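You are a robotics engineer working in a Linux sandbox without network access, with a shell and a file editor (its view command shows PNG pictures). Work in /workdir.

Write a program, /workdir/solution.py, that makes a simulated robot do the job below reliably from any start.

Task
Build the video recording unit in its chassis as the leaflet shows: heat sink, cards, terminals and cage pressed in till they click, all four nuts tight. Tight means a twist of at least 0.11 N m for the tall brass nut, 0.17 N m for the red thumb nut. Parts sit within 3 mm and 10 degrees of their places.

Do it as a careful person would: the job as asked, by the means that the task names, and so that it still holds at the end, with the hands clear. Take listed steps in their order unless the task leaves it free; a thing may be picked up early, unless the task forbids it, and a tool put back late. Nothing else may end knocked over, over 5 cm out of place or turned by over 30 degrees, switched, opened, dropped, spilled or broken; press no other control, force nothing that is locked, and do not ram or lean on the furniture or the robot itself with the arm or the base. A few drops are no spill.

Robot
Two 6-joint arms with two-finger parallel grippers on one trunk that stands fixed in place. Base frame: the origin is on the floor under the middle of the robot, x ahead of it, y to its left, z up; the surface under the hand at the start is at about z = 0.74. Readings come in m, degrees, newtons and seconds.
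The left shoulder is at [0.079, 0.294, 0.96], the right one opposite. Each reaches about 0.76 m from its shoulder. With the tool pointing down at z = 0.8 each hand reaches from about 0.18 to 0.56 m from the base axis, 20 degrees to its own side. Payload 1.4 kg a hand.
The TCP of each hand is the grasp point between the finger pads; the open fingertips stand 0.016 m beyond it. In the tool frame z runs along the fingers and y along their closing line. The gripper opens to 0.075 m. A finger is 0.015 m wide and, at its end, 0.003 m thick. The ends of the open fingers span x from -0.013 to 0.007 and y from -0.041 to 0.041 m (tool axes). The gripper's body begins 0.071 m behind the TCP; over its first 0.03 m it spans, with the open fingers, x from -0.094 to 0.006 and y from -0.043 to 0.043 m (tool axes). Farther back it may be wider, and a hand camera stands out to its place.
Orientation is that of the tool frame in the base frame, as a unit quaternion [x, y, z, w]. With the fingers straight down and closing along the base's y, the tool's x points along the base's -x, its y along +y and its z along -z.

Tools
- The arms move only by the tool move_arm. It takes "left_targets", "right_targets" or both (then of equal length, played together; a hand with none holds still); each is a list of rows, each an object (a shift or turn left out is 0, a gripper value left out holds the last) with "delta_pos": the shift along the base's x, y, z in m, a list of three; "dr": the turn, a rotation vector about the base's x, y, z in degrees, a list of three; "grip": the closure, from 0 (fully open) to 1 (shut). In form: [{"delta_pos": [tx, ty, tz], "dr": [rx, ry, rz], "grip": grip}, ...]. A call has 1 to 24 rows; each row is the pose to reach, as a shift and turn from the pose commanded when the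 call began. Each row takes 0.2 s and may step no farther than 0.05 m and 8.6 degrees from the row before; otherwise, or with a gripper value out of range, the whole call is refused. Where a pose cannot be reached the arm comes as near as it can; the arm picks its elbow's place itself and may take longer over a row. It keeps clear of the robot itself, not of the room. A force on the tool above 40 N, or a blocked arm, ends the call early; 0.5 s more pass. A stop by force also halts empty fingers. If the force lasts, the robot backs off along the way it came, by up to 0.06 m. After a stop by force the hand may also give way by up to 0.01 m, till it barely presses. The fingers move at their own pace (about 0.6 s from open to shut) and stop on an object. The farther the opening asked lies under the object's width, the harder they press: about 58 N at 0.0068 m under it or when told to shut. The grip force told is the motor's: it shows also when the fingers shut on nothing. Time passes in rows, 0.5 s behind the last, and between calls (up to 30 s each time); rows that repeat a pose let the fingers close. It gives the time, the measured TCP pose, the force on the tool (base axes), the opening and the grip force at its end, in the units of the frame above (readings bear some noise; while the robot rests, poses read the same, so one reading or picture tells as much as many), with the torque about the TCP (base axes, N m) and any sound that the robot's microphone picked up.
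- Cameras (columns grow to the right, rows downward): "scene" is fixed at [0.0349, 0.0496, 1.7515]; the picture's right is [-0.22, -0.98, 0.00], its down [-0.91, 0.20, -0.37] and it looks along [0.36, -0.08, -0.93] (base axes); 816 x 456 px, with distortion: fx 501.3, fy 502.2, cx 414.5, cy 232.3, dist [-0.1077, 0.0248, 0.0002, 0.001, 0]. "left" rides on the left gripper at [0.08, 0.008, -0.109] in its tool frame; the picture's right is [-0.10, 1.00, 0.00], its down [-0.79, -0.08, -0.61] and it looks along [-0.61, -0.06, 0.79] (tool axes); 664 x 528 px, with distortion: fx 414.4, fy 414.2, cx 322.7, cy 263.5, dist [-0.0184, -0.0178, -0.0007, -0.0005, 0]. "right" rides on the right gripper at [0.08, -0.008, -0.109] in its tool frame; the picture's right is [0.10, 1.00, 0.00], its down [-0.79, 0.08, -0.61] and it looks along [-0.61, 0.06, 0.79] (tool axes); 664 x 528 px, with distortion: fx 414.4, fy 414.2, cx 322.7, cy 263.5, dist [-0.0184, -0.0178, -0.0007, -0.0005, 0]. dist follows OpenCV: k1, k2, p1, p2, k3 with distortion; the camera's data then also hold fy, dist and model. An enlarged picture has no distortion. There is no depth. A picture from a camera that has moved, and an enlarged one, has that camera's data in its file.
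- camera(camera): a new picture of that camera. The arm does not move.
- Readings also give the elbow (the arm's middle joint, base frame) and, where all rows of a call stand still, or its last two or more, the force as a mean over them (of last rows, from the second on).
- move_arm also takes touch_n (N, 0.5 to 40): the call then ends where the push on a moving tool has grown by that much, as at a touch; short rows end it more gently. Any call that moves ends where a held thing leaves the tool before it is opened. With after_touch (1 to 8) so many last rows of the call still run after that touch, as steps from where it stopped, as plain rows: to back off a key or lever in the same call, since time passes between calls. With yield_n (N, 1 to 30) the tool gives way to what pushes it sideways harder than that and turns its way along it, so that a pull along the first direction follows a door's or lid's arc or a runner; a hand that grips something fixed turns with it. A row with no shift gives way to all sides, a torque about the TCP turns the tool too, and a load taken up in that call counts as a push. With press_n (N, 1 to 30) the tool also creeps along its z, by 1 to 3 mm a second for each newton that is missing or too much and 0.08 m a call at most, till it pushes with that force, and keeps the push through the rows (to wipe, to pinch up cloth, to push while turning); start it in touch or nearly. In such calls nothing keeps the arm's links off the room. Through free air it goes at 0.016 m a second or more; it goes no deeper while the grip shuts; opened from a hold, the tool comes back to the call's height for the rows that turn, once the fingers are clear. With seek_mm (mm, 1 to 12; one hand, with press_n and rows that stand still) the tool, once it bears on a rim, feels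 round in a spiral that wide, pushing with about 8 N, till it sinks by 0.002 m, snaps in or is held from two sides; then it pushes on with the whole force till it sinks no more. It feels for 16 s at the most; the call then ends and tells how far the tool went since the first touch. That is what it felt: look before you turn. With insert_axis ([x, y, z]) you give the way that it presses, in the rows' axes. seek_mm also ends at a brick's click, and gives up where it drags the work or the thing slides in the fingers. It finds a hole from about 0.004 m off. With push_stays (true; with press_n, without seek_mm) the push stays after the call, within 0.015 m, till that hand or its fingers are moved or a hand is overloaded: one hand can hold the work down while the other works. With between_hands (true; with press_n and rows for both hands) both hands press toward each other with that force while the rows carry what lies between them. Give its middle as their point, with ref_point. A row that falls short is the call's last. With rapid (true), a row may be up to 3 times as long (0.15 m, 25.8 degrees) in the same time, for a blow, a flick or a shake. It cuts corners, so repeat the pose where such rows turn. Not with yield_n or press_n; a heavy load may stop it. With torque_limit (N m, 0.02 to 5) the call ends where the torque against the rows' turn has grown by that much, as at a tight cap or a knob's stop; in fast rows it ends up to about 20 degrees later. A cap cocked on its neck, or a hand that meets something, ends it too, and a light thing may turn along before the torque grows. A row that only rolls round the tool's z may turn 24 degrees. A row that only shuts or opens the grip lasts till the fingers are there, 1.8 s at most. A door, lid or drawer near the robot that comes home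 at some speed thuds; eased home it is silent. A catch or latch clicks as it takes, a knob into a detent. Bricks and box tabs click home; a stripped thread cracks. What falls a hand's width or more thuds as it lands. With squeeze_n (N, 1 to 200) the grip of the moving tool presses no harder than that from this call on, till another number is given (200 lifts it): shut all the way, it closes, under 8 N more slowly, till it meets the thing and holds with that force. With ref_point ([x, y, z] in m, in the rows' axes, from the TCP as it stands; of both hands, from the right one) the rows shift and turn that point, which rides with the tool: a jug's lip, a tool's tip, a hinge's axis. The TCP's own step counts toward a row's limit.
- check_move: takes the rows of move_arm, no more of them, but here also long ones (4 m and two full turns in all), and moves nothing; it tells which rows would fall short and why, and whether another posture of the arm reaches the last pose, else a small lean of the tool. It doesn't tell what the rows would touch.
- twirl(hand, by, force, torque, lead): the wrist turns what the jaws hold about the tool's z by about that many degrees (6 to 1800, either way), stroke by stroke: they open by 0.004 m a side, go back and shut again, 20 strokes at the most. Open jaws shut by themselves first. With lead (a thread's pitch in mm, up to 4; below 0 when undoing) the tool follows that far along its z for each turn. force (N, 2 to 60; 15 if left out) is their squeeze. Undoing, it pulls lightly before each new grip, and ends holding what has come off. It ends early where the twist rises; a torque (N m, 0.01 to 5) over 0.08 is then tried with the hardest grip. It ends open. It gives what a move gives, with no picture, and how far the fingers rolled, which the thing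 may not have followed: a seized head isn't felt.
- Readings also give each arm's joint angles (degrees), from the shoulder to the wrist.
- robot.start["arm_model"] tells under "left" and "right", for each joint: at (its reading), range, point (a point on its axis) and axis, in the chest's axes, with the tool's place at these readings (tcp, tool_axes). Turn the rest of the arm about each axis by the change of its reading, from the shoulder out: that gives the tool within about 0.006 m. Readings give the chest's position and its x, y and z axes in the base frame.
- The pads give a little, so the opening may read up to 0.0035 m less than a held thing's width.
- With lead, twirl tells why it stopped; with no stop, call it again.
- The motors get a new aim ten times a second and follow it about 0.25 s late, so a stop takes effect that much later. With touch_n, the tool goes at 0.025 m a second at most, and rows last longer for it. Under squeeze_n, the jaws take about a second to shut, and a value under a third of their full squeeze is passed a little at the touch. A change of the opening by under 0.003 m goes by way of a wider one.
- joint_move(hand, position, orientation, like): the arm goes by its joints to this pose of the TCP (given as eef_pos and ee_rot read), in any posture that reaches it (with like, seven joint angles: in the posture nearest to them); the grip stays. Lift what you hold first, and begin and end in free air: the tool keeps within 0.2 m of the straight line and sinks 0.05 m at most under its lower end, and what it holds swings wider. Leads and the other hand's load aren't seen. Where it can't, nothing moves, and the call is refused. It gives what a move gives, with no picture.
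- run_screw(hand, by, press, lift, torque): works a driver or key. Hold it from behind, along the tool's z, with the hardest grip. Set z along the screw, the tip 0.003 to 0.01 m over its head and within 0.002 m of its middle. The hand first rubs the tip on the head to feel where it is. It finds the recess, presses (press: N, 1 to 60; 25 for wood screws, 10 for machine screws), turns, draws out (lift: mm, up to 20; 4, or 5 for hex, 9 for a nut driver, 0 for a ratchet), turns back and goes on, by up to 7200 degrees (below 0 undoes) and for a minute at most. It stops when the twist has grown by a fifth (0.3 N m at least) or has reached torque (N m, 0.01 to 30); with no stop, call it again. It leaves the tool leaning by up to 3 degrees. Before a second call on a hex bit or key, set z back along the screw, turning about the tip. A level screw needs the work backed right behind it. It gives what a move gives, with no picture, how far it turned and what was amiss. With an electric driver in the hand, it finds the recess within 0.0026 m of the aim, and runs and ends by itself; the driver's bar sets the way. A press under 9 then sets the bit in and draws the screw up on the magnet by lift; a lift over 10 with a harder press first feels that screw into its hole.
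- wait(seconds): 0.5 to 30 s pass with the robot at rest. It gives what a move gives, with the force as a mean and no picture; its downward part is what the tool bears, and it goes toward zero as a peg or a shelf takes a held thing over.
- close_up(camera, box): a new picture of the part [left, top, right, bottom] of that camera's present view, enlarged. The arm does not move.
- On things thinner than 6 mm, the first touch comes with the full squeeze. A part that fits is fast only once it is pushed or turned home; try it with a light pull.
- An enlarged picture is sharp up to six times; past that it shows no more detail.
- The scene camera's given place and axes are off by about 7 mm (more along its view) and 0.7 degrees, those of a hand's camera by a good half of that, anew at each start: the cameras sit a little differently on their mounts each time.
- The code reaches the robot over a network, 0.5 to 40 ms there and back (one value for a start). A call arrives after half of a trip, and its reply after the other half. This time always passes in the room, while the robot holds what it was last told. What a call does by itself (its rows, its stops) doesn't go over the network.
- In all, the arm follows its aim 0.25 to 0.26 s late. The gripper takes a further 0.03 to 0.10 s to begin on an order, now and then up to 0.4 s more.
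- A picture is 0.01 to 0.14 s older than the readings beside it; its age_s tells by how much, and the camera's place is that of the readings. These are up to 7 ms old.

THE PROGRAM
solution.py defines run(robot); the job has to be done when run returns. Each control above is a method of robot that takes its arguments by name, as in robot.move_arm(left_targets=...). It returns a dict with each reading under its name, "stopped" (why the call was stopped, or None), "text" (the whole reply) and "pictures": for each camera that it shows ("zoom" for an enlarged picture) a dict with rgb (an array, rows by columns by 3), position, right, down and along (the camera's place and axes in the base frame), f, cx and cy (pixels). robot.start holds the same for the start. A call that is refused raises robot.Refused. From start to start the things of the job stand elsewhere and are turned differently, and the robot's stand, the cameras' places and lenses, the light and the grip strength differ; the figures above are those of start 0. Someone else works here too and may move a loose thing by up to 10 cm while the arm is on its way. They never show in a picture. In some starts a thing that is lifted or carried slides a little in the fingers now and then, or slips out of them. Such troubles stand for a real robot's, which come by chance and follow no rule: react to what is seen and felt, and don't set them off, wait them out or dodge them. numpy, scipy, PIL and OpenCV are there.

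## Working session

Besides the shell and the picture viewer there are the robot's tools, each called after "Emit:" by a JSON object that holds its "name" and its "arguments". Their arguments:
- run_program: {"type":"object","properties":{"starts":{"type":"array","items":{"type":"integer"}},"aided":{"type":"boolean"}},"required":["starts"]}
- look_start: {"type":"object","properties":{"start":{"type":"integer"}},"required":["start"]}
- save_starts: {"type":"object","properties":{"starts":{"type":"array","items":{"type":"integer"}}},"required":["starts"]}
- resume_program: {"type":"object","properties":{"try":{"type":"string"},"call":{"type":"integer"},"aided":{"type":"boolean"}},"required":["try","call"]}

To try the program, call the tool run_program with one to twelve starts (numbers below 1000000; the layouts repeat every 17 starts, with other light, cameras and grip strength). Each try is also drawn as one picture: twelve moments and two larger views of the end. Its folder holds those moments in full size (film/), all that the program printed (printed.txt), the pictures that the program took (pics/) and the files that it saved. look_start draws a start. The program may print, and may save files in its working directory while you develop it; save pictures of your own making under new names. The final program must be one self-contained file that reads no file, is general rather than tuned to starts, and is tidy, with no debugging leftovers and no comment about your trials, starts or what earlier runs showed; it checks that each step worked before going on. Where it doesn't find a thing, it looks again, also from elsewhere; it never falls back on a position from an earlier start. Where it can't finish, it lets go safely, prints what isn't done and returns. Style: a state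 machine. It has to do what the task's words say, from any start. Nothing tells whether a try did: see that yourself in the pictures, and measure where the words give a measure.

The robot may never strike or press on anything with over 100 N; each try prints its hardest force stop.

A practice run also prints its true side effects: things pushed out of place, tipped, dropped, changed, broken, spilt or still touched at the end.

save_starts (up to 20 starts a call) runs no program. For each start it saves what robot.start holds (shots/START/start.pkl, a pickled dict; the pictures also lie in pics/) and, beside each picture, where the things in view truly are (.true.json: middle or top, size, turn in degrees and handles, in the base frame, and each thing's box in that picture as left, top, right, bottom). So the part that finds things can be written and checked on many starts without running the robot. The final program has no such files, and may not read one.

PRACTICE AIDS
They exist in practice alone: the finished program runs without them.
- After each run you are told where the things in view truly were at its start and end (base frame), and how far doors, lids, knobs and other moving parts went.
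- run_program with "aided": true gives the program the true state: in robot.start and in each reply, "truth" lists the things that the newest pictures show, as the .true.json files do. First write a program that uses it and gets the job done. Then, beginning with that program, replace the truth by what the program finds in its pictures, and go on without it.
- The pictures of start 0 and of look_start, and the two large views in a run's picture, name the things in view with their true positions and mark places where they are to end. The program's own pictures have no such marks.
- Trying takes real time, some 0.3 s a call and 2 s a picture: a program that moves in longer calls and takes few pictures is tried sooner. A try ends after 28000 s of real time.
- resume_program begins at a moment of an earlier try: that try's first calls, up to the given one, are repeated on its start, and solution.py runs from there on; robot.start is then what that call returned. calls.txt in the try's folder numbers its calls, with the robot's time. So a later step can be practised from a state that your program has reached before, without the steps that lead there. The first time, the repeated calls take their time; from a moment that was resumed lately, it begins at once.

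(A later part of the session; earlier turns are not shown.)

```bash
cd /workdir && cat src/f_arm.py
```

```text
# --------------------------------------------------------------------------------------------------------- arm

STIFFNESS = np.radians([80.0, 80, 80, 10, 10, 10]) * 1000
FRICTION = np.array([0.15, 0.46, 0.27, 0.22, 0.18, 0.22])
SCATTER = np.array([0.12, 0.2, 0.4, 0.35, 0.17, 0.17])
ROW_SHIFT, ROW_TURN, ROWS = 47.0, 8.2, 24

# What is learnt of an arm: joint offsets, how three joints bend, the kit's shift and turn, the tool's shift and turn.
USUAL_BEND = (0.6, 0.0, 0.85)
ERROR_SPREAD = np.array([1, 1.5, 1.5, 3, 3, 4, 0.5, 0.4, 0.5, 15, 15, 8, 0.6, 0.6, 1, 0.7, 0.7, 0.7, 0.3, 0.3, 0.3])
KIT_NEAR = np.array([535.0, 0.0, 750.0])
UNEXPLAINED = np.diag(np.r_[0.7, 0.7, 0.7, 0.18, 0.18, 0.18] ** 2)


def difference(A, B):
    """The shift of the origin and the turn that lead from pose B to pose A."""
    return np.r_[A[:3, 3] - B[:3, 3], spin_of(A[:3, :3] @ B[:3, :3].T)]


class Trouble(Exception):
    """A step did not go as planned."""


class Calibration:
    """Where the tool truly is in the world for given joint readings, learnt from sightings of the kit."""

    def __init__(self, side, kit):
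        self.side, self.sightings = side, []
        self.guess = np.r_[np.zeros(6), USUAL_BEND, kit[:3, 3] - KIT_NEAR, spin_of(kit), np.zeros(6)]
        self.errors, self.spread = self.guess, np.diag(ERROR_SPREAD ** 2)

    @staticmethod
    def frames(errors):
        return pose(KIT_NEAR + errors[9:12], spin(errors[12:15])), pose(errors[15:18], spin(errors[18:21]))

    @staticmethod
    def bend(q, errors):
        lever = np.sin(np.radians(np.cumsum(q[..., 1:4], -1)))
        extra = np.zeros(np.shape(q)) + errors[:6]
        extra[..., 1:4] += errors[6:9] * (lever - (0.5, 0.9, 0.3))
        return extra

    def tool(self, q, errors=None):
        errors = self.errors if errors is None else errors
        kit, tip = self.frames(errors)
        return inv(kit) @ chain(self.side, q + self.bend(q, errors))[0] @ tip

    def readings(self, T):
        """The joint readings at which the tool is at these world poses."""
        kit, tip = self.frames(self.errors)
        true = joints(self.side, kit @ T @ inv(tip))
        q = true - self.bend(true - self.errors[:6], self.errors)
        q[..., 2] = np.where(true[..., 2] < JOINT_LOW[2] - 4, np.minimum(true[..., 2], q[..., 2]), q[..., 2])
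        return q

    def rates(self, q):
        here = self.tool(q)
        return np.array([difference(self.tool(q, self.errors + d), here) for d in 0.1 * np.eye(len(self.errors))]).T / 0.1

    def doubt(self, q):
        """The covariance of the tool's pose."""
        J = self.rates(q)
        return J @ self.spread @ J.T + UNEXPLAINED

    def learn(self, q, T, info):
        """Takes in a sighting of the tool at T. One that disagrees with all the others counts for little."""
        noise = 4 * np.linalg.inv(info + trust(100, 30)) + UNEXPLAINED
        self.sightings = self.sightings[:12] + self.sightings[12:][-45:] + [[q, T, noise, None]]
        for _ in range(4 if len(self.sightings) < 6 else 1):
            for sighting in self.sightings:
                if len(self.sightings) < 6 or sighting[3] is None:
                    sighting[3] = self.rates(sighting[0])
            misses = np.array([difference(T, self.tool(q)) for q, T, _, _ in self.sightings])
            noises, J = (np.array([sighting[k] for sighting in self.sightings]) for k in (2, 3))
            for again in range(4):
                JW = J.transpose(0, 2, 1) @ np.linalg.inv(noises)
                self.spread = np.linalg.inv(np.diag(ERROR_SPREAD ** -2) + (JW @ J).sum(0))
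                step = self.spread @ ((self.guess - self.errors) / ERROR_SPREAD ** 2 + np.einsum("kij,kj->i", JW, misses))
                rest = (misses - J @ step)[..., None]
                odd = (rest * np.linalg.solve(noises - J @ self.spread @ J.transpose(0, 2, 1), rest)).sum((1, 2))
                if len(odd) < 4 or odd.max() < 35:
                    break
                noises[odd.argmax()] *= 30
            self.errors = self.errors + step


class Arm:
    """One arm. aim is the pose last commanded and read the pose last read, both in the base frame."""

    def __init__(self, robot, side, kit):
        self.robot, self.side = robot, side
        self.calibration = Calibration(side, kit)
        self.local = HERE
        self.note(robot.start)
        self.aim = self.read
        self.told_mount = inv(self.read) @ View(robot.start["pictures"][side]).told
        self.mount = self.told_mount
        self.opening, self.load, self.anchor = WIDEST, None, None
        self.heard, self.whites, self.wary = "", [], 0.0

    def call(self, control, **arguments):
        reply = getattr(self.robot, control)(**arguments)
        self.heard += str(reply.get("heard") or "")
        return reply

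    def note(self, reply):
        def value(name):
            return np.asarray(reply[f"{self.side}_{name}"], float)

        self.read = pose(1000 * value("eef_pos"), Rotation.from_quat(value("ee_rot")).as_matrix())
        self.q, self.width = joints(self.side, self.read), 1000 * float(value("width"))
        self.force, self.moment, self.squeeze = value("force"), value("moment"), float(value("gripper_force"))

    @property
    def T(self):
        """The tool's pose in the world."""
        return self.local @ self.calibration.tool(self.q)

    @property
    def known(self):
        return len(self.calibration.sightings) >= 3 and len(self.whites) > 0

    @property
    def white(self):
        """The shades in which the hand's camera shows the mat."""
        return np.median(self.whites, 0)

    def readings(self, T):
        return self.calibration.readings(inv(self.local) @ T)

    def reach(self, poses):
        """The leeway that the joints and the trunk leave at these world poses; negative where the arm cannot go."""
        q = self.readings(poses)
        spare = leeway(q)
        some = spare > 0
        if some.any():
            spare[some] = np.minimum(spare[some], 2 * (trunk_room(self.side, q[some]) - self.wary) - 2.5)
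        return spare

    def shell(self):
        """The hand with what it holds."""
        hand = hand_shell(self.side, self.width)
        if self.load is None:
            return hand
        return np.vstack([hand, shell_of(apply(self.load.T, self.load.model.skin), 0)])

    def cover(self):
        """What hides things from the hand's camera."""
        T = self.T
        return [(hand_cover(round(self.width * 2) / 2), T)] + ([(self.load.model, T @ self.load.T)] if self.load else [])

    def send(self, aims, openings=None, **options):
        """Plays the aims as rows, each with its opening of the fingers. Tells whether they all ran."""
        openings = np.clip(np.broadcast_to(self.opening if openings is None else openings, len(aims)), 0, WIDEST)
        self.opening = float(openings[-1])
        for k in range(0, len(aims), ROWS):
            steps = [difference(T, self.aim) for T in aims[k:k + ROWS]]
            rows = [{"delta_pos": (s[:3] / 1000).tolist(), "dr": s[3:].tolist(), "grip": float(1 - opening / WIDEST)}
                    for s, opening in zip(steps, openings[k:])]
            reply = self.call("move_arm", **{self.side + "_targets": rows}, **options)
            self.note(reply)
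            self.wary = min(self.wary + 3 * ("robot's body" in reply["text"]), 9)
            trace(self, aims[k:k + ROWS])  #d
            self.aim = aims[k:k + ROWS][-1]
            if reply["stopped"] or "out of reach" in reply["text"]:
                self.aim = self.read
                return False
        return True

    def follow(self, legs):
        """Moves the aim straight in joint space through the postures of each leg, easing in and out of the legs."""
        aims, start = [], joints(self.side, self.aim)
        for leg in legs:
            corners = np.vstack([start, leg])
            fine = np.vstack([corners[:1]] + [np.linspace(a, b, 7)[1:] for a, b in zip(corners, corners[1:])])
            poses = [chain(self.side, q)[0] for q in fine]
            run = np.cumsum([0] + [max(d / ROW_SHIFT, a / ROW_TURN, 1e-6) for d, a in map(gap, poses, poses[1:])])
            size = run[-1] * 1.03
            count = int(np.ceil(size + min(size, 2) / 2))
            speeds = np.minimum(np.minimum(np.arange(count), np.arange(count)[::-1]) / 2 + 0.5, 1)
            marks = run[-1] * np.cumsum(speeds) / speeds.sum()
            aims += [chain(self.side, q)[0] for q in np.array([np.interp(marks, run, column) for column in fine.T]).T]
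            start = corners[-1]
        return self.send(aims + aims[-1:])

    def posture(self, T, force=(0, 0, 0), point=(0, 0, 0), twist=(0, 0, 0)):
        """The joint aims that hold the tool at T while a point of it pushes with a force (N) and twists (N mm)."""
        q = self.readings(T)
        J = jacobian(self.side, q, apply(chain(self.side, q)[0], point))
        return q + (np.degrees(J[:3]).T @ force + J[3:].T @ twist) / STIFFNESS

    def rows(self, postures, lead=1.0):
        """The aims that lead through joint aims, each joint led by that share of its friction."""
        postures, aims = np.array(postures), [self.aim]
        earlier = np.vstack([np.tile(self.q, (4, 1)), postures])[:len(postures)]
        for q in postures + lead * FRICTION * np.tanh((postures - earlier) / SCATTER):
            last, goal = aims[-1], chain(self.side, q)[0]
            count = int(max(np.divide(gap(last, goal), (ROW_SHIFT, ROW_TURN)))) + 1
            aims += [blend(last, goal, (k + 1) / count) for k in range(count)]
        return aims[1:]

    def steer(self, postures, lead=1.0, rest=1):
        """Plays joint aims and then rests for some rows. Tells whether they all ran."""
        aims = self.rows(postures, lead)
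        return self.send(aims + aims[-1:] * rest)

    def glide(self, goals, step=6.0, point=(0, 0, 0), force=(0, 0, 0)):
        """Moves a point of the tool straight from pose to pose, by about step mm a row."""
        postures = []
        for start, goal in zip([self.T, *goals], goals):
            count = int(max(np.divide(gap(start, goal, point), (step, step)))) + 1
            postures += [self.posture(blend(start, goal, (k + 1) / count, point), force, point) for k in range(count)]
        if not self.steer(postures):
            raise Trouble("the arm was stopped")

    def miss(self, T, point=(0, 0, 0)):
        return apply(T, point) - apply(self.T, point)

    def learn_aim(self, T):
        """In free air, what the tool misses of a pose beyond its scatter is owed to the load or to a stop."""
        q = self.readings(T)
        share = 0.95 - 0.85 * np.exp(-np.sum(((q - self.q) / SCATTER) ** 2) / 40)
        miss = share * difference(self.read, chain(self.side, q)[0])
        self.aim = pose(self.aim[:3, 3] + miss[:3], spin(miss[3:]) @ self.aim[:3, :3])

    def settle(self, T, within=(1.5, 1.5, 2.5), tries=3, point=(0, 0, 0)):
        """Glides to a pose in free air, again till it is there."""
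        for _ in range(tries):
            self.glide([T], 8.0, point)
            self.learn_aim(T)
            debug(f"   settle {self.miss(T, point).round(1)} {gap(T, self.T)[1]:.1f}")  #d
            if (np.abs(self.miss(T, point)) < within).all() and gap(T, self.T)[1] < 1.0:
                break

    def open(self, opening):
        self.send([self.aim], opening, squeeze_n=200)

    def close(self, force):
        self.send([self.aim], 0, squeeze_n=force)

    def picture(self, points=None, least=110):
        """A picture of the hand's camera, enlarged to these world points if any are given."""
        if points is None:
            view = View(self.call("camera", camera=self.side)["pictures"][self.side])
        else:
            q = apply(inv(self.T @ self.mount), points)
            pixels = HAND_CENTRE + HAND_FOCUS * q[:, :2] / np.maximum(q[:, 2:], 1)
            half = HAND_SIZE / 2 * np.clip((np.ptp(pixels, axis=0) / HAND_SIZE).max(), least / HAND_SIZE[0], 1)
            middle = np.clip((pixels.min(0) + pixels.max(0)) / 2, half, HAND_SIZE - half)
            corners = np.r_[middle - half, middle + half].round().astype(int).tolist()
            view = View(self.call("close_up", camera=self.side, box=corners)["pictures"]["zoom"])
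        view.T = self.T @ self.mount
        return view
```

```bash
cd /workdir && cat src/p_job.py
```

```text
# ------------------------------------------------------------------------------------------------ state machine

class Seat:
    """Where a part belongs and how it is made fast. It enters at the height of the mouth, which is depth above
    its place, and it has to come straight down through the headroom."""

    def __init__(self, kind, place, mouth, fastening=None, headroom=0):
        self.kind, self.place, self.fastening = kind, np.array(place, float), fastening
        self.depth = mouth - self.place[2]
        self.headroom = max(headroom, self.depth + 6)

    def holds(self, T, within):
        """Whether a part at T sits here; a nut may stand higher on its thread."""
        off = difference(T, like(self.kind, pose(self.place), T))
        off[2] -= np.clip(off[2], 0, THREAD * (self.fastening == "thread"))
        return np.linalg.norm(off[:3]) < within and np.linalg.norm(off[3:]) < 3 * within


TOP = BOARD_Z + PCB
LEAFLET = [Seat("board", BOARD_AT, STUD_TOP), *(Seat("brass nut", (*stud, TOP), STUD_TOP, "thread") for stud in STUDS),
           Seat("coin cell", (-6, -5, TOP), 18.7), Seat("heat sink", (6, 39, 12.6), 14.6, "click"),
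           Seat("power card", (20, 77, TOP), 18.6, "click"), Seat("memory card", (-28, 27, TOP), 18.7, "click"),
           *(Seat("terminal", (46, y, TOP), 17.4, "click") for y in (57, 25)),
           Seat("fan", (-48, 40, FLOOR_Z), 20), Seat("filter", (-58, 40, FLOOR_Z), 19.7),
           Seat("cage", (0, -60, FLOOR_Z), 15, "click"), *(Seat("disk", (0, y, 8.7), 28) for y in (-44, -76)),
           Seat("lid", (0, 0, LID_Z), LID_Z + POST_TOP - SHOULDER_Z, headroom=POST_TOP - LID_Z + 6),
           *(Seat("red nut", (*post, LID_Z + LID_HEIGHT), POST_TOP, "thread") for post in POSTS)]


# Where a part is aimed at in successive tries: along the camera's line of sight and across it.
DITHER = ((0, 0), (1.5, 0), (-1.5, 0), (0, 0), (0, 1.3), (0, -1.3), (2.6, 0), (-2.6, 0))


class State(enum.Enum):
    FIND_KIT = "find_kit"
    SURVEY = "survey"
    NEXT_STEP = "next_step"
    SEARCH = "search"
    LOCATE = "locate"
    PLAN = "plan"
    APPROACH = "approach"
    GRIP = "grip"
    CARRY = "carry"
    ALIGN = "align"
    LOWER = "lower"
    PRESS = "press"
    RELEASE = "release"
    INSPECT = "inspect"
    REACH_NUT = "reach_nut"
    TURN_NUT = "turn_nut"
    TEST_NUT = "test_nut"
    RECOVER = "recover"
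    GIVE_UP = "give_up"
    FINISH = "finish"
    DONE = "done"


class Progress:
    """How far one step of the leaflet has got."""

    def __init__(self):
        self.thing = self.move = self.origin = self.lost_at = self.stroke = self.free_twist = None
        self.aside, self.fast = np.zeros(3), False
        self.looks = self.plans = self.regrasps = self.troubles = self.misgrips = self.misfits = self.misfits_before = 0
        self.strokes = self.turned = self.firm = 0


class Job:
    """Each state is a method that does one step, checks it and returns the next state."""

    def __init__(self, robot):
        self.robot, self.state, self.rng = robot, State.FIND_KIT, np.random.default_rng(0)
        self.arms, self.arm, self.bench = {}, None, None
        self.todo, self.now = list(LEAFLET), Progress()

    def step(self):
        try:
            self.state = getattr(self, self.state.value)()
        except (Trouble, self.robot.Refused, np.linalg.LinAlgError) as trouble:
            debug(f"TROUBLE in {self.state.value}: {trouble}")  #d
            self.now.troubles += 1
            self.now.misgrips += self.state is State.GRIP
            self.now.misfits += self.state in (State.LOWER, State.PRESS)
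            self.state = {State.GIVE_UP: State.FINISH, State.FINISH: State.DONE}.get(self.state, State.RECOVER)

    @property
    def seat(self):
        return self.todo[0]

    @property
    def depth(self):
        """How far above the end of the move the part begins to enter its place."""
        move = self.now.move
        if move.onto == "seat":
            return self.seat.depth - (apply(move.end, MODELS[self.seat.kind].middle) - apply(move.rest, MODELS[self.seat.kind].middle))[2]
        return HOLDERS[move.onto][2] if move.onto in HOLDERS else 0

    def park(self, arm):
        travel(arm, self.bench.relief() if arm is self.arm else self.bench.fog(), PARK * (SIDES[arm.side], 1, 1, 1, 1, 1))

    def use(self, arm):
        """Lets this arm work: the other one gets out of its way, and the first time its errors are learnt."""
        if arm is not self.arm:
            self.park(next(other for other in self.arms.values() if other is not arm))
            self.arm = arm
        if arm.mount is arm.told_mount:
            measure_mount(arm)
        for _ in range(8):
            if arm.known:
                return
            postures = [sighting[0] for sighting in arm.calibration.sightings]
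            travel(arm, self.bench.fog(), chassis_vantage(arm, self.bench.fog(), postures, self.rng))
            view, score = self.bench.look(arm)
            debug(f"{arm.side} sighting {score:.2f}")  #d
            if arm.known:
                self.bench.examine(arm, view)
        raise Trouble(f"the {arm.side} camera does not find the kit")

    def go_and_look(self, offer, loyalty, points=None):
        """Takes the arm with the best offer (tool pose and worth) there. Gives its picture and that worth."""
        while True:
            offers = [(*offer(arm), arm) for arm in self.arms.values()]
            T, worth, arm = max(offers, key=lambda each: each[1] * (loyalty if each[2] is self.arm else 1))
            debug(f"search {arm.side} gains {[round(o[1]) for o in offers]} missing {[k for k in SIGNS if self.bench.missing(k)]}")  #d
            if T is None:
                raise Trouble("no place to look from")
            known = arm.known
            self.use(arm)
            if known:
                travel(arm, self.bench.fog(), T)
                return self.bench.look(arm, points)[0], max(each[1] for each in offers)

    def explore(self, interest):
        """Looks from where most of the interesting cells show. Gives how much that was worth."""
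        self.now.looks += 1
        view, worth = self.go_and_look(lambda arm: self.bench.best_vantage(arm, interest, self.rng), 2.5)
        self.bench.examine(self.arm, view)
        return worth

    def lose(self, fallen_at=None):
        """The part is not where it was thought to lie, or it has fallen: it is sought round that place."""
        place = self.now.thing.middle if fallen_at is None else fallen_at
        self.bench.misses += [(self.seat.kind, place)] * (fallen_at is None)
        self.bench.forget(self.now.thing)
        self.now.thing, self.now.lost_at, self.now.looks = None, place * (1, 1, 0), 0
        self.now.troubles += 1
        return State.SEARCH

    def find_kit(self):
        kit = find_kit(View(self.robot.start["pictures"]["scene"])).T
        self.arms = {side: Arm(self.robot, side, kit) for side in SIDES}
        self.arm, self.bench = self.arms["right"], Bench(kit)
        return State.SURVEY

    def survey(self):
        if not self.arms["left"].known:
            self.use(self.arms["left"])
        if any(map(self.bench.missing, SIGNS)) and self.now.looks < 12 and self.explore(np.ones(len(CELLS_SEARCHED))) > 25:
            return State.SURVEY
        return State.NEXT_STEP

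    def next_step(self):
        self.now = Progress()
        debug("==", *([self.seat.kind, self.seat.place] if self.todo else ["all done"]))  #d
        return State.SEARCH if self.todo else State.FINISH

    def search(self):
        now, bench, kind = self.now, self.bench, self.seat.kind
        if now.troubles > 20 or now.looks > 24:
            return State.GIVE_UP
        if bench.loose(kind):
            now.thing = next((thing for thing in bench.loose(kind) if thing.aloft and not thing.located), None)
            return State.LOCATE if now.thing else State.PLAN
        if now.looks == 10:
            bench.misses = []
        interest = np.ones(len(CELLS_SEARCHED))
        if now.lost_at is not None:
            interest = 0.05 + 3 * np.exp(-0.5 * (np.linalg.norm(CELLS_SEARCHED - now.lost_at, axis=1) / 70) ** 2)
        if now.lost_at is None and now.looks < 6 or now.looks % 3 != 1:
            self.explore(interest)
        else:
            place = self.rng.choice(CELLS_SEARCHED) if now.lost_at is None else now.lost_at + (now.looks - 1) * self.rng.normal(0, 4, 3)
            place[2] = max(bench.base(place, 60), 0)
            now.looks += 1
            view, _ = self.go_and_look(lambda arm: bench.side_vantage(arm, place, 60, [eye for eye, _ in bench.looks], self.rng), 1.5)
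            bench.examine(self.arm, view)
            if not bench.loose(kind):
                bench.rummage(self.arm, view, kind, place)
        return State.SEARCH

    def locate(self):
        """Measures a part from two sides."""
        thing, views, whites = self.now.thing, [], []
        place, radius = thing.middle, thing.model.radius
        while len(views) < 2:
            eyes = [view.T[:3, 3] for view in views]
            views.append(self.go_and_look(lambda arm: self.bench.side_vantage(arm, place, radius, eyes, self.rng), 1.5,
                                          around(place, 1.6 * radius + 8))[0])
            whites.append(self.arm.white)
        found = self.bench.triangulate(thing, views, whites)
        debug(f"  located {found.score:.2f} c{found.colour:.2f} s{found.shown:.2f} at {found.T[:3, 3].round(1)} up {found.T[2, :3]}")  #d
        if found.score < 0.5 or found.colour < 0:
            return self.lose()
        thing.T, thing.located = found.T, True
        if self.seat.holds(found.T, 2.2) and (self.now.fast or self.seat.fastening != "click"):
            return self.accept(found.T)
        return State.PLAN

    def plan(self):
        now, held = self.now, self.arm.load is not None
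        prices = {side: 0.7 * (arm is not self.arm) for side, arm in self.arms.items()}
        prices.update(regrasp=REGRASP, delay=1 + 4 * now.regrasps, direct=60 * (held and now.misfits - now.misfits_before > 2))
        offers = [(*plan(self.bench, self.arms, thing, self.seat, prices, self.rng), thing)
                  for thing in ([now.thing] if now.thing else self.bench.loose(self.seat.kind))]
        cost, move, now.thing = min(offers, key=lambda offer: offer[0])
        now.plans += 1
        if move is None and not held and not now.thing.located:
            return State.LOCATE
        if move is None or now.plans > 24:
            debug("no plan")  #d
            return State.GIVE_UP
        now.move, now.misfits_before = move, now.misfits
        debug(f"plan {cost:.1f} {move.side} w{move.width:.0f} lean {angle((move.start @ move.pick)[:3, 2], -Z):.0f}>{angle((move.end @ move.grip)[:3, 2], -Z):.0f} onto {move.onto} {now.thing.middle.round()} > {move.end[:3, 3].round()}")  #d
        return State.CARRY if held else State.APPROACH

    def approach(self):
        """Goes over the part and looks whether it still lies as planned."""
        thing, move = self.now.thing, self.now.move
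        arm = self.arms[move.side]
        self.use(arm)
        arm.opening, relief = WIDEST, self.bench.relief()
        travel(arm, relief, above(arm, relief, move.start @ move.pick, 24, hand_shell(arm.side, WIDEST), 5))
        found = self.bench.identify(arm, look_at(self.bench, arm, thing), thing.kind, thing.middle, thing)
        planned = move.start
        shift, turn = gap(like(thing.kind, found.T, planned), planned, thing.model.middle)
        debug(f"  seen {found.score:.2f} c{found.colour:.2f} s{found.shown:.2f} moved {shift:.1f} {turn:.1f}")  #d
        if found.score < 0.52 or found.colour < 0:
            return self.lose()
        thing.T, move.start = found.T, like(thing.kind, found.T, planned)
        if shift < 12 and turn < 12 and feasible(arm, self.bench.relief(), move.start @ move.pick, move.width + 3):
            return State.GRIP
        return State.GRIP if shift < 2 and turn < 3 and self.now.plans % 3 == 0 else State.PLAN

    def grip(self):
        now = self.now
        now.origin = now.move.start
        take(self.bench, self.arm, now.thing, now.move)
        return State.CARRY

    def carry(self):
        arm, relief, move = self.arm, self.bench.relief(), self.now.move
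        tool = like(arm.load.kind, move.end, move.end @ move.grip @ arm.load.T) @ inv(arm.load.T)
        self.now.aside = way_down(arm, relief, tool, self.depth + 8)
        travel(arm, relief, above(arm, relief, shifted(tool, self.now.aside), self.depth + 10, arm.shell(), 4 + 0.06 * arm.load.model.radius))
        return State.ALIGN

    def align(self):
        """Brings the part close over its place, by what the hand's camera shows of both."""
        arm, goal, height = self.arm, self.now.move.end, self.depth + 8
        for again in range(3):
            slid = look_at_load(self.bench, arm)
            if slid and not feasible(arm, self.bench.relief(), hold_at(arm, goal), arm.width + 1):
                return State.PLAN
            foot, high = foot_of(arm), load_offset(arm, goal)[2]
            start = within_reach(arm, hold_at(arm, goal, height), foot)
            if again == 2 or (np.divide(gap(start, arm.T, foot), (7, 2.5)) < 1).all():
                break
            if high > height + 12:
                arm.glide([within_reach(arm, shifted(hold_at(arm, goal, h), self.now.aside), foot) for h in (high, height)], 8, foot)
            arm.settle(start, 3, 2, foot)
        return State.LOWER

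    def lower(self):
        """Sets the part down, and rubs it round where it meets the rim of its place."""
        arm, now, depth = self.arm, self.now, self.depth
        fastening = self.seat.fastening if now.move.onto == "seat" else None
        sight = unit((arm.T @ arm.mount)[:3, 2] * (1, 1, 0) + 0.01 * X)
        goal = shifted(now.move.end, np.array([sight, np.cross(Z, sight)]).T @ DITHER[now.misfits % len(DITHER)])
        foot, bottom = foot_of(arm), THREAD * (fastening == "thread")
        arm.heard, level = "", max(depth - 6, bottom - 1, 0)
        arm.glide([within_reach(arm, hold_at(arm, goal, depth + 3), foot), hold_at(arm, goal, level)], 2.5, foot)
        debug(f"  lowered to {level:.1f}: {load_offset(arm, now.move.end).round(1)} {arm.heard}")  #d
        if now.move.onto == "ground":
            return State.RELEASE
        for again in range(2):
            if load_offset(arm, goal)[2] < depth - 3.5:
                arm.glide([hold_at(arm, goal, bottom)], 3, foot)
                level = bottom
            push(arm, hold_at(arm, goal, level), 2.5)
            if fastening == "click" and "snap" in arm.heard:
                return State.PRESS
            look_at_load(self.bench, arm)
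            high = load_offset(arm, goal)[2]
            debug(f"  seen at {load_offset(arm, now.move.end).round(1)}")  #d
            if high < (depth - 3 if fastening else max(2, 0.45 * depth * again)) or again and fastening == "click":
                return State.PRESS if fastening == "click" else State.RELEASE
            if not again:
                wiggle(arm, hold_at(arm, goal, high), 3, 2.5)
        raise Trouble(f"the {arm.load.kind} does not go in")

    def press(self):
        """Pushes harder and harder till the part clicks."""
        arm = self.arm
        tool = hold_at(arm, self.now.move.end)
        for force in range(6, 31, 3):
            if "snap" in arm.heard or not push(arm, tool, force, np.clip((force - 12) / 20, 0, 0.7)):
                break
        self.now.fast = "snap" in arm.heard
        if not self.now.fast:
            raise Trouble(f"the {arm.load.kind} does not click")
        return State.RELEASE

    def release(self):
        now = self.now
        now.thing = let_go(self.bench, self.arm)
        withdraw(self.bench, self.arm)
        now.thing.T, now.thing.aloft = now.move.rest, now.move.onto == "seat"
        now.regrasps += 1
        return State.INSPECT if now.move.onto == "seat" else State.PLAN

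    def inspect(self):
        """Looks whether the part sits in its place."""
        arm, thing, seat = self.arm, self.now.thing, self.seat
        play = THREAD / 2 * (seat.fastening == "thread")
        thing.T = pose(seat.place + play * Z * (not self.now.fast))
        view = look_at(self.bench, arm, thing)
        covers = arm.cover() + self.bench.covers(view.T[:3, 3], thing.middle, 1.5 * thing.model.radius, thing)
        found = fit(thing.model, [view], thing.T, trust((0.8, 0.8, 1 + play), 2), blurs_for(thing.model)[1:], covers)
        judged(thing.model, found, view, covers, arm.white)
        snap(f"seated {found.score:.2f}", view, [(thing.model, found.T), (self.bench.unit(), HERE)], covers + [(thing.model, found.T)])  #d
        debug(f"  seated {found.score:.2f} c{found.colour:.2f} s{found.shown:.2f} n{found.count} off {difference(found.T, like(thing.kind, pose(seat.place), found.T)).round(1)}")  #d
        if found.score > 0.55 and found.colour > 0 and found.shown > 0.2 and seat.holds(found.T, 2.0):
            return self.accept(found.T)
        return State.LOCATE

    def accept(self, T):
        """The part is in its place at T. A nut is done only when it is tight and has come down."""
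        now, seat = self.now, self.seat
        if seat.fastening == "thread" and not (now.fast and T[2, 3] < seat.place[2] + 2.5):
            now.thing.T, now.fast, now.troubles = pose(seat.place + THREAD / 2 * Z), False, now.troubles + 1
            return State.REACH_NUT if now.troubles < 20 else State.GIVE_UP
        now.thing.T, now.thing.seated = pose(seat.place), True
        self.todo.pop(0)
        return State.NEXT_STEP

    def reach_nut(self):
        """Puts the fingers round a nut that stands on its thread, with the longest turn ahead of them."""
        now, nut = self.now, self.now.thing
        prices = {side: 0.7 * (arm is not self.arm) for side, arm in self.arms.items()}
        stroke = now.stroke = best_stroke(self.arms, self.bench.relief(nut), nut.kind, nut.T[:3, 3], prices)
        if stroke is None:
            return State.GIVE_UP
        arm, relief, middle = stroke.arm, self.bench.relief(), len(stroke.tools) // 2
        debug(f"  stroke {arm.side} {stroke.degrees} lean {angle(stroke.tools[0][:3, 2], -Z):.0f}")  #d
        self.use(arm)
        travel(arm, relief, above(arm, relief, stroke.tools[middle], 20, hand_shell(arm.side, WIDEST), 4))
        look_at(self.bench, arm, nut)
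        arm.opening = stroke.width + 2 * NUT_GAP
        descend(arm, stroke.tools[middle], 16)
        arm.glide(list(stroke.tools[middle::-1]))
        arm.close(NUT_SQUEEZE)
        twists = stroke.turn(8)
        now.free_twist, now.firm = min(np.median(twists), 0.12), 0
        debug(f"  first twists {twists.round(2)} w {arm.width:.1f} sq {arm.squeeze}")  #d
        return State.TURN_NUT

    def turn_nut(self):
        now = self.now
        now.stroke.regrip()
        twist = now.stroke.turn()[0] - now.free_twist
        now.strokes, now.turned = now.strokes + 1, now.turned + now.stroke.degrees
        debug(f"   stroke {now.turned:.0f} twist {twist:.2f} off {difference(self.arm.T, now.stroke.tools[-1]).round(1)} sq {self.arm.squeeze} {self.arm.heard}")  #d
        if now.turned > 20 * 360:
            return State.GIVE_UP
        return State.TEST_NUT if twist > TIGHT[self.seat.kind] or now.strokes % 6 == 0 else State.TURN_NUT

    def test_nut(self):
        """Turns in stages and reads the twist. The nut is tight when it has borne enough in two turns running."""
        now = self.now
        now.stroke.regrip()
        twists = now.stroke.turn(8) - now.free_twist
        now.turned += now.stroke.degrees
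        now.firm = now.firm + 1 if np.sort(twists)[-2] > 1.2 * TIGHT[self.seat.kind] else 0
        debug(f"  test {now.turned:.0f} twists {twists.round(2)} sq {self.arm.squeeze} {self.arm.heard}")  #d
        if now.firm < 2:
            return State.TEST_NUT if now.firm else State.TURN_NUT
        now.fast, now.stroke = True, None
        part_fingers(self.bench, self.arm, now.thing)
        withdraw(self.bench, self.arm)
        return State.INSPECT

    def recover(self):
        """Gets the hand clear after a trouble and takes the step up again where that is safe."""
        arm, now = self.arm, self.now
        if now.troubles > 20:
            return State.GIVE_UP
        if not self.arms["left"].known:
            return State.SURVEY
        if arm.load and arm.width > EMPTY:
            rise(arm, self.depth + 8)
            return State.CARRY if now.misfits - now.misfits_before < 3 and now.troubles % 5 else State.PLAN
        dropped = arm.load and apply(arm.T, arm.load.middle)
        if arm.opening == 0 and arm.width > EMPTY:
            part_fingers(self.bench, arm, now.thing)
        withdraw(self.bench, arm)
        if dropped is not None:
            return self.lose(dropped)
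        if now.stroke:
            now.stroke = None
            return State.INSPECT
        if now.thing and (now.thing.aloft or now.misgrips % 3 == 2):
            return State.LOCATE
        return State.SEARCH

    def give_up(self):
        """Puts a held part back where it was taken and gets the hand clear."""
        arm, relief = self.arm, self.bench.relief()
        debug(f"GIVE UP {self.seat.kind}")  #d
        if arm.load and arm.width > EMPTY:
            tool = self.now.origin @ inv(arm.load.T)
            travel(arm, relief, above(arm, relief, tool, 25, arm.shell(), 4))
            arm.glide([tool], 4.0)
            let_go(self.bench, arm)
        elif arm.opening == 0:
            part_fingers(self.bench, arm, self.now.thing)
        withdraw(self.bench, arm)
        return State.FINISH

    def finish(self):
        self.park(self.arm)
        return State.DONE


def run(robot):
    np.empty(30_000_000, np.uint8)
    job = Job(robot)
    while job.state is not State.DONE:
        job.step()
    print("Not done: " + ", ".join(seat.kind for seat in job.todo) if job.todo else "The unit is built.")
```

```bash
cd /workdir && cat src/l_hands.py src/m_nuts.py src/h_sight.py src/g_motion.py
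```

```text
# ------------------------------------------------------------------------------------------- taking and putting

SQUEEZE, EMPTY = 50.0, 0.6


def within_reach(arm, T, point=(0, 0, 0)):
    """The tool pose, leant about a point of the tool as little as the arm needs to take it."""
    waist = np.radians(arm.readings(T)[0])
    poses = np.array([turned(T, sign * a * at(np.sin(waist), -np.cos(waist), 0), apply(T, point))
                      for a in np.arange(0, 25, 0.5) for sign in (1, -1)])
    spare = np.minimum(arm.reach(poses), LEEWAY / 2)
    return poses[spare.argmax()]


def above(arm, relief, T, least, shell, room):
    """The lowest tool pose, at least so high above T, at which a shell has that much room."""
    for height in np.arange(least, 160, 4):
        lifted = within_reach(arm, shifted(T, height * Z))
        if relief.room(lifted[None], shell)[0] > room:
            break
    return lifted


def widest_gap(arm, relief, T, width, most):
    """How far each finger can stand off a part without coming near other things."""
    gaps = np.arange(1.0, min(most, (WIDEST - width) / 2) + 0.1, 0.5)
    rooms = np.array([relief.room(T[None], hand_shell(arm.side, width + 2 * g))[0] for g in gaps])
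    return gaps[np.argmax(np.minimum(gaps, rooms + 0.5) + 0.01 * gaps)]


def way_down(arm, relief, T, height):
    """The sideways shift that leaves the hand and its load the most room as they come down to a height over T."""
    shifts = np.array([0 * X] + [r * spin(a * Z) @ X for r in (4, 8) for a in range(0, 360, 45)])
    rooms = [relief.room(np.array([shifted(T, shift + h * Z) for h in np.arange(height, height + 90, 12)]), arm.shell()).min()
             for shift in shifts]
    return shifts[np.argmax(np.minimum(rooms, 6) - 0.1 * np.linalg.norm(shifts, axis=1))]


def feasible(arm, relief, T, width):
    """Whether the arm can take a tool pose with the fingers that far apart."""
    return arm.reach(T[None])[0] > 0.5 and relief.room(T[None], hand_shell(arm.side, width) * np.float32([1, 1, 1, 0]))[0] > -0.3


def rise(arm, height):
    arm.settle(within_reach(arm, shifted(arm.T, height * Z)), 5, 2)


def look_at(bench, arm, thing):
    """A picture enlarged to the place where a part was last known to lie."""
    return bench.look(arm, around(thing.middle, 1.4 * thing.model.radius + 5))[0]


def descend(arm, tool, height):
    """Comes straight down to a tool pose from that high above it."""
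    arm.settle(within_reach(arm, shifted(tool, height * Z)))
    arm.glide([tool], 5.0)
    for _ in range(2):
        if arm.miss(tool)[2] > -3.5 and np.abs(arm.miss(tool)).max() > 1.3:
            arm.glide([tool])
    debug(f"  at grip: miss {arm.miss(tool).round(1)} {gap(tool, arm.T)[1]:.1f} force {arm.force}")  #d
    if np.abs(arm.miss(tool)).max() > 3:
        raise Trouble("the fingers did not get round the part")


def shut_on(arm, width):
    return max(width - 4, 0.25 * width) < arm.width < width + 2.5


def take(bench, arm, thing, move):
    """From above the part: goes down round it, shuts the fingers and lifts it."""
    tool, model = move.start @ move.pick, thing.model
    arm.opening = move.width + 2 * widest_gap(arm, bench.relief(thing), tool, move.width, 6)
    tips = apply(tool, [(x, 0, FINGER[0][0]) for x in (FINGER[0][1], FINGER_FRONT)])[:, 2].min()
    descend(arm, tool, apply(move.start, model.corners)[:, 2].max() + 6 - tips)
    x, _, z, _, turn, _ = difference(inv(move.start @ move.grip) @ arm.T, HERE)
    arm.close(SQUEEZE)
    debug(f"  closed: width {arm.width:.1f} of {move.width:.1f} squeeze {arm.squeeze} miss {arm.miss(tool).round(1)}")  #d
    askew = angle(move.pick[:3, 1], move.grip[:3, 1])
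    if not shut_on(arm, move.width + 0.2 * askew):
        raise Trouble(f"the fingers did not close on the {thing.kind}")
    bench.things.remove(thing)
    arm.load = Thing(thing.kind, inv(move.grip @ pose((x, 0, z), spin(turn * Y))))
    arm.anchor = arm.load.T
    rise(arm, 22 + 0.017 * askew * model.radius)


def look_at_load(bench, arm):
    """Learns from one pair of pictures where the arm is and how the part sits in its fingers.
    Tells whether the part has slid from where the fingers took it."""
    load, model, T = arm.load, arm.load.model, arm.T
    if arm.width < EMPTY:
        raise Trouble(f"the {load.kind} has slipped out")
    view, _ = bench.look(arm, around(apply(T, load.middle), 1.3 * model.radius + 14))
    covers = arm.cover()[:1] + bench.covers(view.T[:3, 3], apply(T, load.middle), model.radius + 10)
    view.T, covers = arm.mount, [(other, inv(arm.T) @ where) for other, where in covers]
    blurs, tcp = (1.2, 0.8, 0.5, 0.3, max(0.22, model.radius / 300)), np.zeros(3)
    found = fit(model, [view], load.T, trust((1.2, 0.3, 1.2), (1.5, 2.5, 1.5)), blurs, covers, tcp, arm.anchor)
    starts = slide(model, view, [turned(load.T, a * Y, tcp) for a in range(-30, 31, 6)], 14, 0.7, covers)[:3]
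    other = max([found] + [fit(model, [view], start, trust((5, 0.4, 5), (1.5, 12, 1.5)), blurs, covers, tcp, arm.anchor)
                           for _, start in starts], key=lambda f: f.score)
    slid = other.score > found.score + 0.06
    debug(f"  held {found.score:.2f}/{other.score:.2f} n{found.count} from anchor {difference((other if slid else found).T @ inv(arm.anchor), HERE).round(1)}", "SLID" * slid)  #d
    load.T = other.T if slid else found.T
    arm.anchor = load.T if slid else arm.anchor
    snap(f"held {found.score:.2f}/{other.score:.2f}", view, [(model, load.T), (bench.unit(), inv(arm.T))], covers + [(model, load.T)])  #d
    return slid


def foot_of(arm):
    """The point of the tool's frame that is level with the load's lowest point and under its middle."""
    held, model = arm.T @ arm.load.T, arm.load.model
    return apply(inv(arm.T), [*apply(held, model.middle)[:2], apply(held, model.corners)[:, 2].min()])


def hold_at(arm, goal, height=0.0):
    """The tool pose that holds the load so far above a pose."""
    return shifted(like(arm.load.kind, goal, arm.T @ arm.load.T), height * Z) @ inv(arm.load.T)


def load_offset(arm, goal):
    """The shift and turn by which the load is off a pose."""
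    held = arm.T @ arm.load.T
    return difference(held, like(arm.load.kind, goal, held))


def push(arm, T, force, slant=0.0):
    """Presses the load down with a force, slanted by a share of the hand's lean, while the tool keeps to T."""
    foot = foot_of(arm)
    done = arm.steer([arm.posture(T, force * unit(slant * T[:3, 2] - (1 - slant) * Z), foot)], 0, 0)
    debug(f"   push {force:.0f}: off {(-arm.miss(T, foot)).round(1)} turn {difference(arm.T, T)[3:].round(1)} F {arm.force} w {arm.width:.1f} {arm.heard}")  #d
    return done


def wiggle(arm, T, force, sideways):
    """Rubs the load round a pose under a light push, so that it finds its way in."""
    foot = foot_of(arm)
    pulls = [spin(a * Z) @ X * sideways * min(a / 360, (1080 - a) / 120, 1) for a in range(60, 1081, 60)]
    arm.steer([arm.posture(T, pull - force * Z, foot) for pull in pulls], 0)
    debug(f"   wiggle: off {(-arm.miss(T, foot)).round(1)} turn {difference(arm.T, T)[3:].round(1)} {arm.heard}")  #d


def withdraw(bench, arm):
    """Rises clear with empty fingers and opens them."""
    arm.load = None
    arm.settle(above(arm, bench.relief(), arm.T, 20, hand_shell(arm.side, WIDEST), 3), 5, 2)
    arm.open(WIDEST)


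def part_fingers(bench, arm, but=None):
    """Stops pressing and opens the fingers as far as there is room."""
    arm.steer([arm.q], 0)
    width = arm.width + 1.2
    arm.open(width + 2 * widest_gap(arm, bench.relief(but), arm.T, width, 5))


def let_go(bench, arm):
    """Opens the fingers. Gives the part as it should now lie."""
    thing = Thing(arm.load.kind, arm.T @ arm.load.T)
    part_fingers(bench, arm)
    bench.things.append(thing)
    arm.load = None
    return thing

# ----------------------------------------------------------------------------------------------- turning the nuts

STROKE_STEP, LONGEST_STROKE, NUT_GAP, NUT_SQUEEZE = 3.75, 105.0, 3.0, 44.0
TIGHT = {"brass nut": 0.11, "red nut": 0.17}
THREAD = 4.5


class Stroke:
    """The tool poses of a clockwise turn about a nut's axis, and the arm that makes it."""

    def __init__(self, arm, tools, width, nut):
        self.arm, self.tools, self.width, self.nut = arm, tools, width, nut
        self.degrees = STROKE_STEP * (len(tools) - 1)

    def postures(self, order, force=(0, 0, 0)):
        tools = self.tools[::order]
        steps = sorted({1, *range(1, len(tools), 2), len(tools) - 1})
        return [self.arm.posture(tools[k], force, apply(inv(tools[k]), self.nut)) for k in steps]

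    def regrip(self):
        """Opens the fingers, turns back round the nut and shuts them."""
        arm = self.arm
        aims = [arm.aim] + arm.rows(self.postures(-1))
        if not arm.send(aims + aims[-1:] * 2, [self.width + 2 * NUT_GAP] * (len(aims) + 1) + [0], squeeze_n=NUT_SQUEEZE):
            raise Trouble("the arm was stopped at the nut")

    def turn(self, stages=1):
        """Turns the nut in so many stages. Gives the twist (N m) that it bears after each."""
        arm, postures, twists = self.arm, np.array(self.postures(1, -1.5 * Z)), []
        if not shut_on(arm, self.width):
            raise Trouble("the fingers did not close on the nut")
        for stage in np.array_split(postures, min(stages, len(postures))):
            if not arm.steer(stage):
                raise Trouble("the arm was stopped at the nut")
            twists.append(arm.moment[2] + np.cross(arm.T[:3, 3] - self.nut, arm.force)[2] / 1000)
        return np.array(twists)


def longest_run(free):
    """The indices of the longest unbroken run of true values round a circle."""
    ends = np.flatnonzero(np.diff(np.r_[0, free, free, 0])).reshape(-1, 2)
    return np.arange(*max(ends, key=np.ptp, default=(0, 0)))[:len(free)] % len(free)


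def best_stroke(arms, relief, kind, place, prices):
    """The longest and safest turn that one of the arms can make at a nut."""
    grips, most = grips_of(kind), int(LONGEST_STROKE / STROKE_STEP) + 1
    nuts = np.array([pose(place, spin(-a * Z)) for a in np.arange(0, 360, STROKE_STEP)])
    useful = (grips.poses[:, 2, 2] < -0.5) & (grips.poses[:, 1, 1] > 0) & (grips.group % 2 == 0)
    useful &= grips.cost < grips.least(grips.cost)[grips.group] + 0.35
    best, stroke = 0, None
    for (side, arm), number in itertools.product(arms.items(), np.flatnonzero(useful)):
        tools, width = nuts @ grips.poses[number], grips.width[number]
        spare = arm.reach(tools) - LEEWAY
        for rough in (True, False):
            if (spare > 0).sum() * STROKE_STEP + 30 < best:
                spare[:] = 0
            room = relief.room(tools[spare > 0], hand_shell(side, width + 2 * NUT_GAP, rough))
            spare[spare > 0] = np.minimum(spare[spare > 0], 3 * (room - 0.7))
        for least, bonus in ((0, 0), (2, 12), (5, 24), (10, 30)):
            run = longest_run(spare > least)
            run = run[max(len(run) - most, 0) // 2:][:most]
            worth = STROKE_STEP * (len(run) - 1) + bonus - 10 * (grips.cost[number] + prices[side])
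            if len(run) > 3 and worth > best:
                best, stroke = worth, Stroke(arm, tools[run], width, np.array(place))
    return stroke

# ------------------------------------------------------------------------------------------- sightings of the kit

FINGER_BOX = [175, 150, 495, 404]
KIT_FOUND = 0.42


def find_kit(view):
    """The pose of the mat with the chassis in a picture of the scene camera (base frame)."""
    grid = [pose(KIT_NEAR + (x, y, 0), spin(a * Z)) for x in range(-120, 121, 60) for y in range(-150, 151, 60)
            for a in (-4, 0, 4)]
    starts = [pose(view.on_level(view.pixels(T[:3, 3]), KIT_NEAR[2]), T[:3, :3])
              for _, T in slide(KIT, view, grid, 36, 4, most=500)[:5]]
    return max((fit(KIT, [view], T, trust((20, 20, 8), (0.7, 0.7, 4)), (5, 3, 2)) for T in starts), key=lambda f: f.score)


def measure_mount(arm):
    """Learns how the hand's camera truly sits, from the outline of the fingers at two openings."""
    eye, found = arm.told_mount[:3, 3], None
    for opening in (22, WIDEST):
        arm.open(opening)
        view = View(arm.robot.close_up(camera=arm.side, box=FINGER_BOX)["pictures"]["zoom"], arm.told_mount)
        model = finger_outlines(arm.width)
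        model.middle = np.zeros(3)
        if found is None:
            starts = slide(model, view, [pose(d * arm.told_mount[:3, 2]) for d in range(-12, 13, 3)], 14, 0.6)[:4]
            found = max((fit(model, [view], T, trust(5, 0.4), (1.5, 1, 0.6, 0.4, 0.25), about=eye, anchor=HERE)
                         for _, T in starts), key=lambda f: f.score)
        else:
            found = fit(model, [view], found.T, found.info, (1, 0.6, 0.4, 0.25), about=apply(found.T, eye))
    arm.mount = inv(found.T) @ arm.told_mount
    return found.score


def register(arm, views, covers, model=KIT):
    """Corrects the arm's calibration by the fixed things in pictures taken from one pose. Gives the fit's score."""
    arm.local = HERE
    T = arm.T
    for view in views[::-1]:
        view.T = T @ arm.mount
    eye, sight, covers = view.T[:3, 3], view.T[:3, 2], [*arm.cover(), *covers]
    doubt = arm.calibration.doubt(arm.q)
    prior = np.linalg.inv(6 * doubt)
    turn = np.sqrt(np.trace(doubt[3:, 3:]) / 3)
    shift = np.hypot(np.sqrt(np.trace(doubt[:3, :3]) / 3), 4 * turn)
    best = fit(model, views, HERE, prior, (1.6, 1, 0.6, 0.4), covers, T[:3, 3], most=300) if shift < 3 else Fit(HERE)
    if best.score < KIT_FOUND + 0.08 and (shift > 3 or best.count > 150):
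        turns, depths = (step * np.arange(-n, n + 1) for step, n in ((2.5, min(int(1.8 * turn), 6)), (18, int(shift > 7))))
        poses = [shifted(turned(HERE, a * sight, eye), d * sight) for a in turns for d in depths]
        for _, start in slide(model, view, poses, np.clip(5 * shift, 28, 85), 3, covers, 200)[:4]:
            found = fit(model, views, start, prior / 6, (4, 2.5, 1.5, 1, 0.6, 0.4), covers, T[:3, 3], HERE, 300)
            best = max(best, found, key=lambda f: f.score)
            if best.score > KIT_FOUND + 0.15:
                break
    true = inv(best.T) @ T
    miss = difference(true, T)
    odd = miss @ np.linalg.solve(doubt, miss) > 60
    debug(f"  register {best.score:.2f} n{best.count} shift {shift:.1f} miss {miss.round(1)}", "ODD" * int(odd))  #d
    if best.score < KIT_FOUND + 0.1 * odd or best.count < (250 if odd or shift > 5 else 60):
        return 0.0
    arm.calibration.learn(arm.q, true, best.seen)
    modelled = arm.calibration.tool(arm.q)
    rest = np.linalg.solve(best.seen + np.linalg.inv(UNEXPLAINED), best.seen @ difference(true, modelled))
    arm.local = shifted(turned(HERE, rest[3:], modelled[:3, 3]), rest[:3])
    for view in views:
        view.T = arm.T @ arm.mount
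    return best.score


def chassis_vantage(arm, relief, earlier, rng):
    """A tool pose from which the camera sees much of the kit, with a posture unlike the earlier ones."""
    targets = rng.uniform((-70, -40, 0), (0, 70, 0), (900, 3))
    poses = vantages(arm, targets, (240, 360), rng, 48)[:150]
    poses = poses[relief.room(poses, arm.shell()) > TRANSIT_ROOM]
    q = arm.readings(poses)
    novelty = np.min([np.linalg.norm(q - other, axis=1) for other in earlier] + [np.full(len(q), 45)], 0)
    return poses[np.argmax(in_picture(arm, poses, KIT.edges()[0][::15]).mean(1) * novelty)]

# ------------------------------------------------------------------------------------------------------ motion

PARK = np.array([45.0, -5, 95, 75, 0, 0])
TRANSIT_ROOM, LEEWAY, SMALL_PARTS_TOP = 11.0, 2.5, 40.0


def raised(side, q, height):
    """The posture that holds the tool so much higher, or as near to that as the joints allow."""
    if height <= 0:
        return q
    q = joints(side, shifted(chain(side, q)[0], height * Z))
    q = q + max(JOINT_LOW[2] + LEEWAY - q[2], 0) * np.array([0, -0.5, 1, -0.5, 0, 0])
    return np.clip(q, JOINT_LOW + LEEWAY, JOINT_HIGH - LEEWAY)


def passage(arm, relief, shell, a, b, floor):
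    """The least room that the hand has on the straight way between two postures, also over a level floor."""
    count = int(np.abs((b - a) * (1, 1, 0.7, 0.5, 0.4, 0.3)).sum() / 1.6) + 2
    trunk = trunk_room(arm.side, np.linspace(a, b, count))
    if trunk.min() < min(arm.wary + 2, trunk[0] - 0.5, trunk[-1] - 0.5):
        return -np.inf
    poses = np.array([arm.local @ arm.calibration.tool(q) for q in np.linspace(a, b, count)])
    return min(relief.room(poses, shell).min(), (poses[:, 2, :3] @ shell[:, :3].T + poses[:, 2, 3:]).min() - floor)


def route(arm, relief, goal):
    """Postures that lead to the goal: up, across and down, as low as there is room."""
    shell, ends = arm.shell(), (arm.q, goal)
    poses = np.array([arm.local @ arm.calibration.tool(q) for q in ends])
    tight = np.minimum(relief.room(poses, shell), 2) - 2.5
    floor = SMALL_PARTS_TOP if np.linalg.norm(poses[0, :2, 3] - poses[1, :2, 3]) > 70 else -np.inf
    inner = [np.r_[q[0] * share + PARK[0] * SIDES[arm.side] * (1 - share), PARK[1:4], q[4:] * share]
             for share in (1, 0.6) for q in [(arm.q + goal) / 2]]
    for middle, level in itertools.product([None] + inner, (-np.inf, 50, 75, 100, 125, 150, 175, 210, 250)):
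        up, down = ([raised(arm.side, q, h) for h in np.linspace(0, lift, 2 + int(lift // 70))] if lift > 0 else [q]
                    for q, lift in zip(ends, np.maximum(level - poses[:, 2, 3], 0)))
        across = [up[-1], down[-1]] if middle is None else [up[-1], middle, down[-1]]
        legs = [(across, TRANSIT_ROOM, floor), (up, tight[0], -np.inf), (down, tight[1], -np.inf)]
        if all(passage(arm, relief, shell, a, b, low) >= least for leg, least, low in legs for a, b in zip(leg, leg[1:])):
            return [leg for leg in (up[1:], across[1:], down[-2::-1]) if leg]
    raise Trouble("no free way for the arm")


def travel(arm, relief, goal):
    """Takes the arm to a posture or a world pose."""
    goal = goal if goal.ndim == 1 else arm.readings(goal)
    if np.abs(goal - arm.q).max() > 0.8 and not arm.follow(route(arm, relief, goal)):
        raise Trouble("the arm was stopped on its way")


def vantages(arm, targets, distances, rng, slant=45):
    """Tool poses that the arm can take and from which its camera sees a target just past the fingertips."""
    count = len(targets)
    sight = arm.mount[:3, :3] @ unit([0, -0.22, 1])
    facing = np.degrees(np.arctan2(*(targets[:, :2] + KIT_NEAR[:2] - SHOULDER[:2] * (1, SIDES[arm.side])).T[::-1]))
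    R = (Rotation.from_rotvec(np.outer(facing + rng.uniform(-120, 120, count), Z), degrees=True)
         * Rotation.from_rotvec(np.outer(angle(sight, Z) - rng.uniform(0, slant, count), Y), degrees=True)
         * Rotation.from_matrix(DOWN)
         * Rotation.from_rotvec(np.outer(rng.uniform(-50, 50, count), sight), degrees=True)).as_matrix()
    poses = np.tile(HERE, (count, 1, 1))
    poses[:, :3, :3] = R
    poses[:, :3, 3] = targets - R @ arm.mount[:3, 3] - rng.uniform(*distances, (count, 1)) * (R @ sight)
    return poses[arm.reach(poses) > 2 * LEEWAY]


@functools.lru_cache(16)
def open_sky(side, width):
    """Which directions (every fourth pixel) the hand leaves free for its camera, with a margin."""
    eye = at(80, 8 * SIDES[side], -109)
    R = spin(5.7 * SIDES[side] * Z) @ spin(-37.6 * Y) @ spin(90 * Z)
    pixels = np.stack(np.meshgrid(*(np.arange(2, n, 4) for n in HAND_SIZE)), -1)
    rays = np.dstack([(pixels - HAND_CENTRE) / HAND_FOCUS, np.ones(pixels.shape[:2])]) @ R.T
    return ~hand_cover(width).hides(eye, eye + 300 * rays.reshape(-1, 3), 3.0).reshape(pixels.shape[:2])


def in_picture(arm, poses, points):
    """For each tool pose and each point: whether the hand's camera sees it past the fingers."""
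    camera = poses @ arm.told_mount
    q = (points - camera[:, None, :3, 3]) @ camera[:, :3, :3]
    pixels = HAND_CENTRE + HAND_FOCUS * q[..., :2] / np.maximum(q[..., 2:], 1)
    inside = ((pixels > 20) & (pixels < HAND_SIZE - 20)).all(-1)
    u, v = np.moveaxis(np.clip(pixels, 0, HAND_SIZE - 1).astype(int) // 4, -1, 0)
    return inside & open_sky(arm.side, round(arm.width))[v, u]
```

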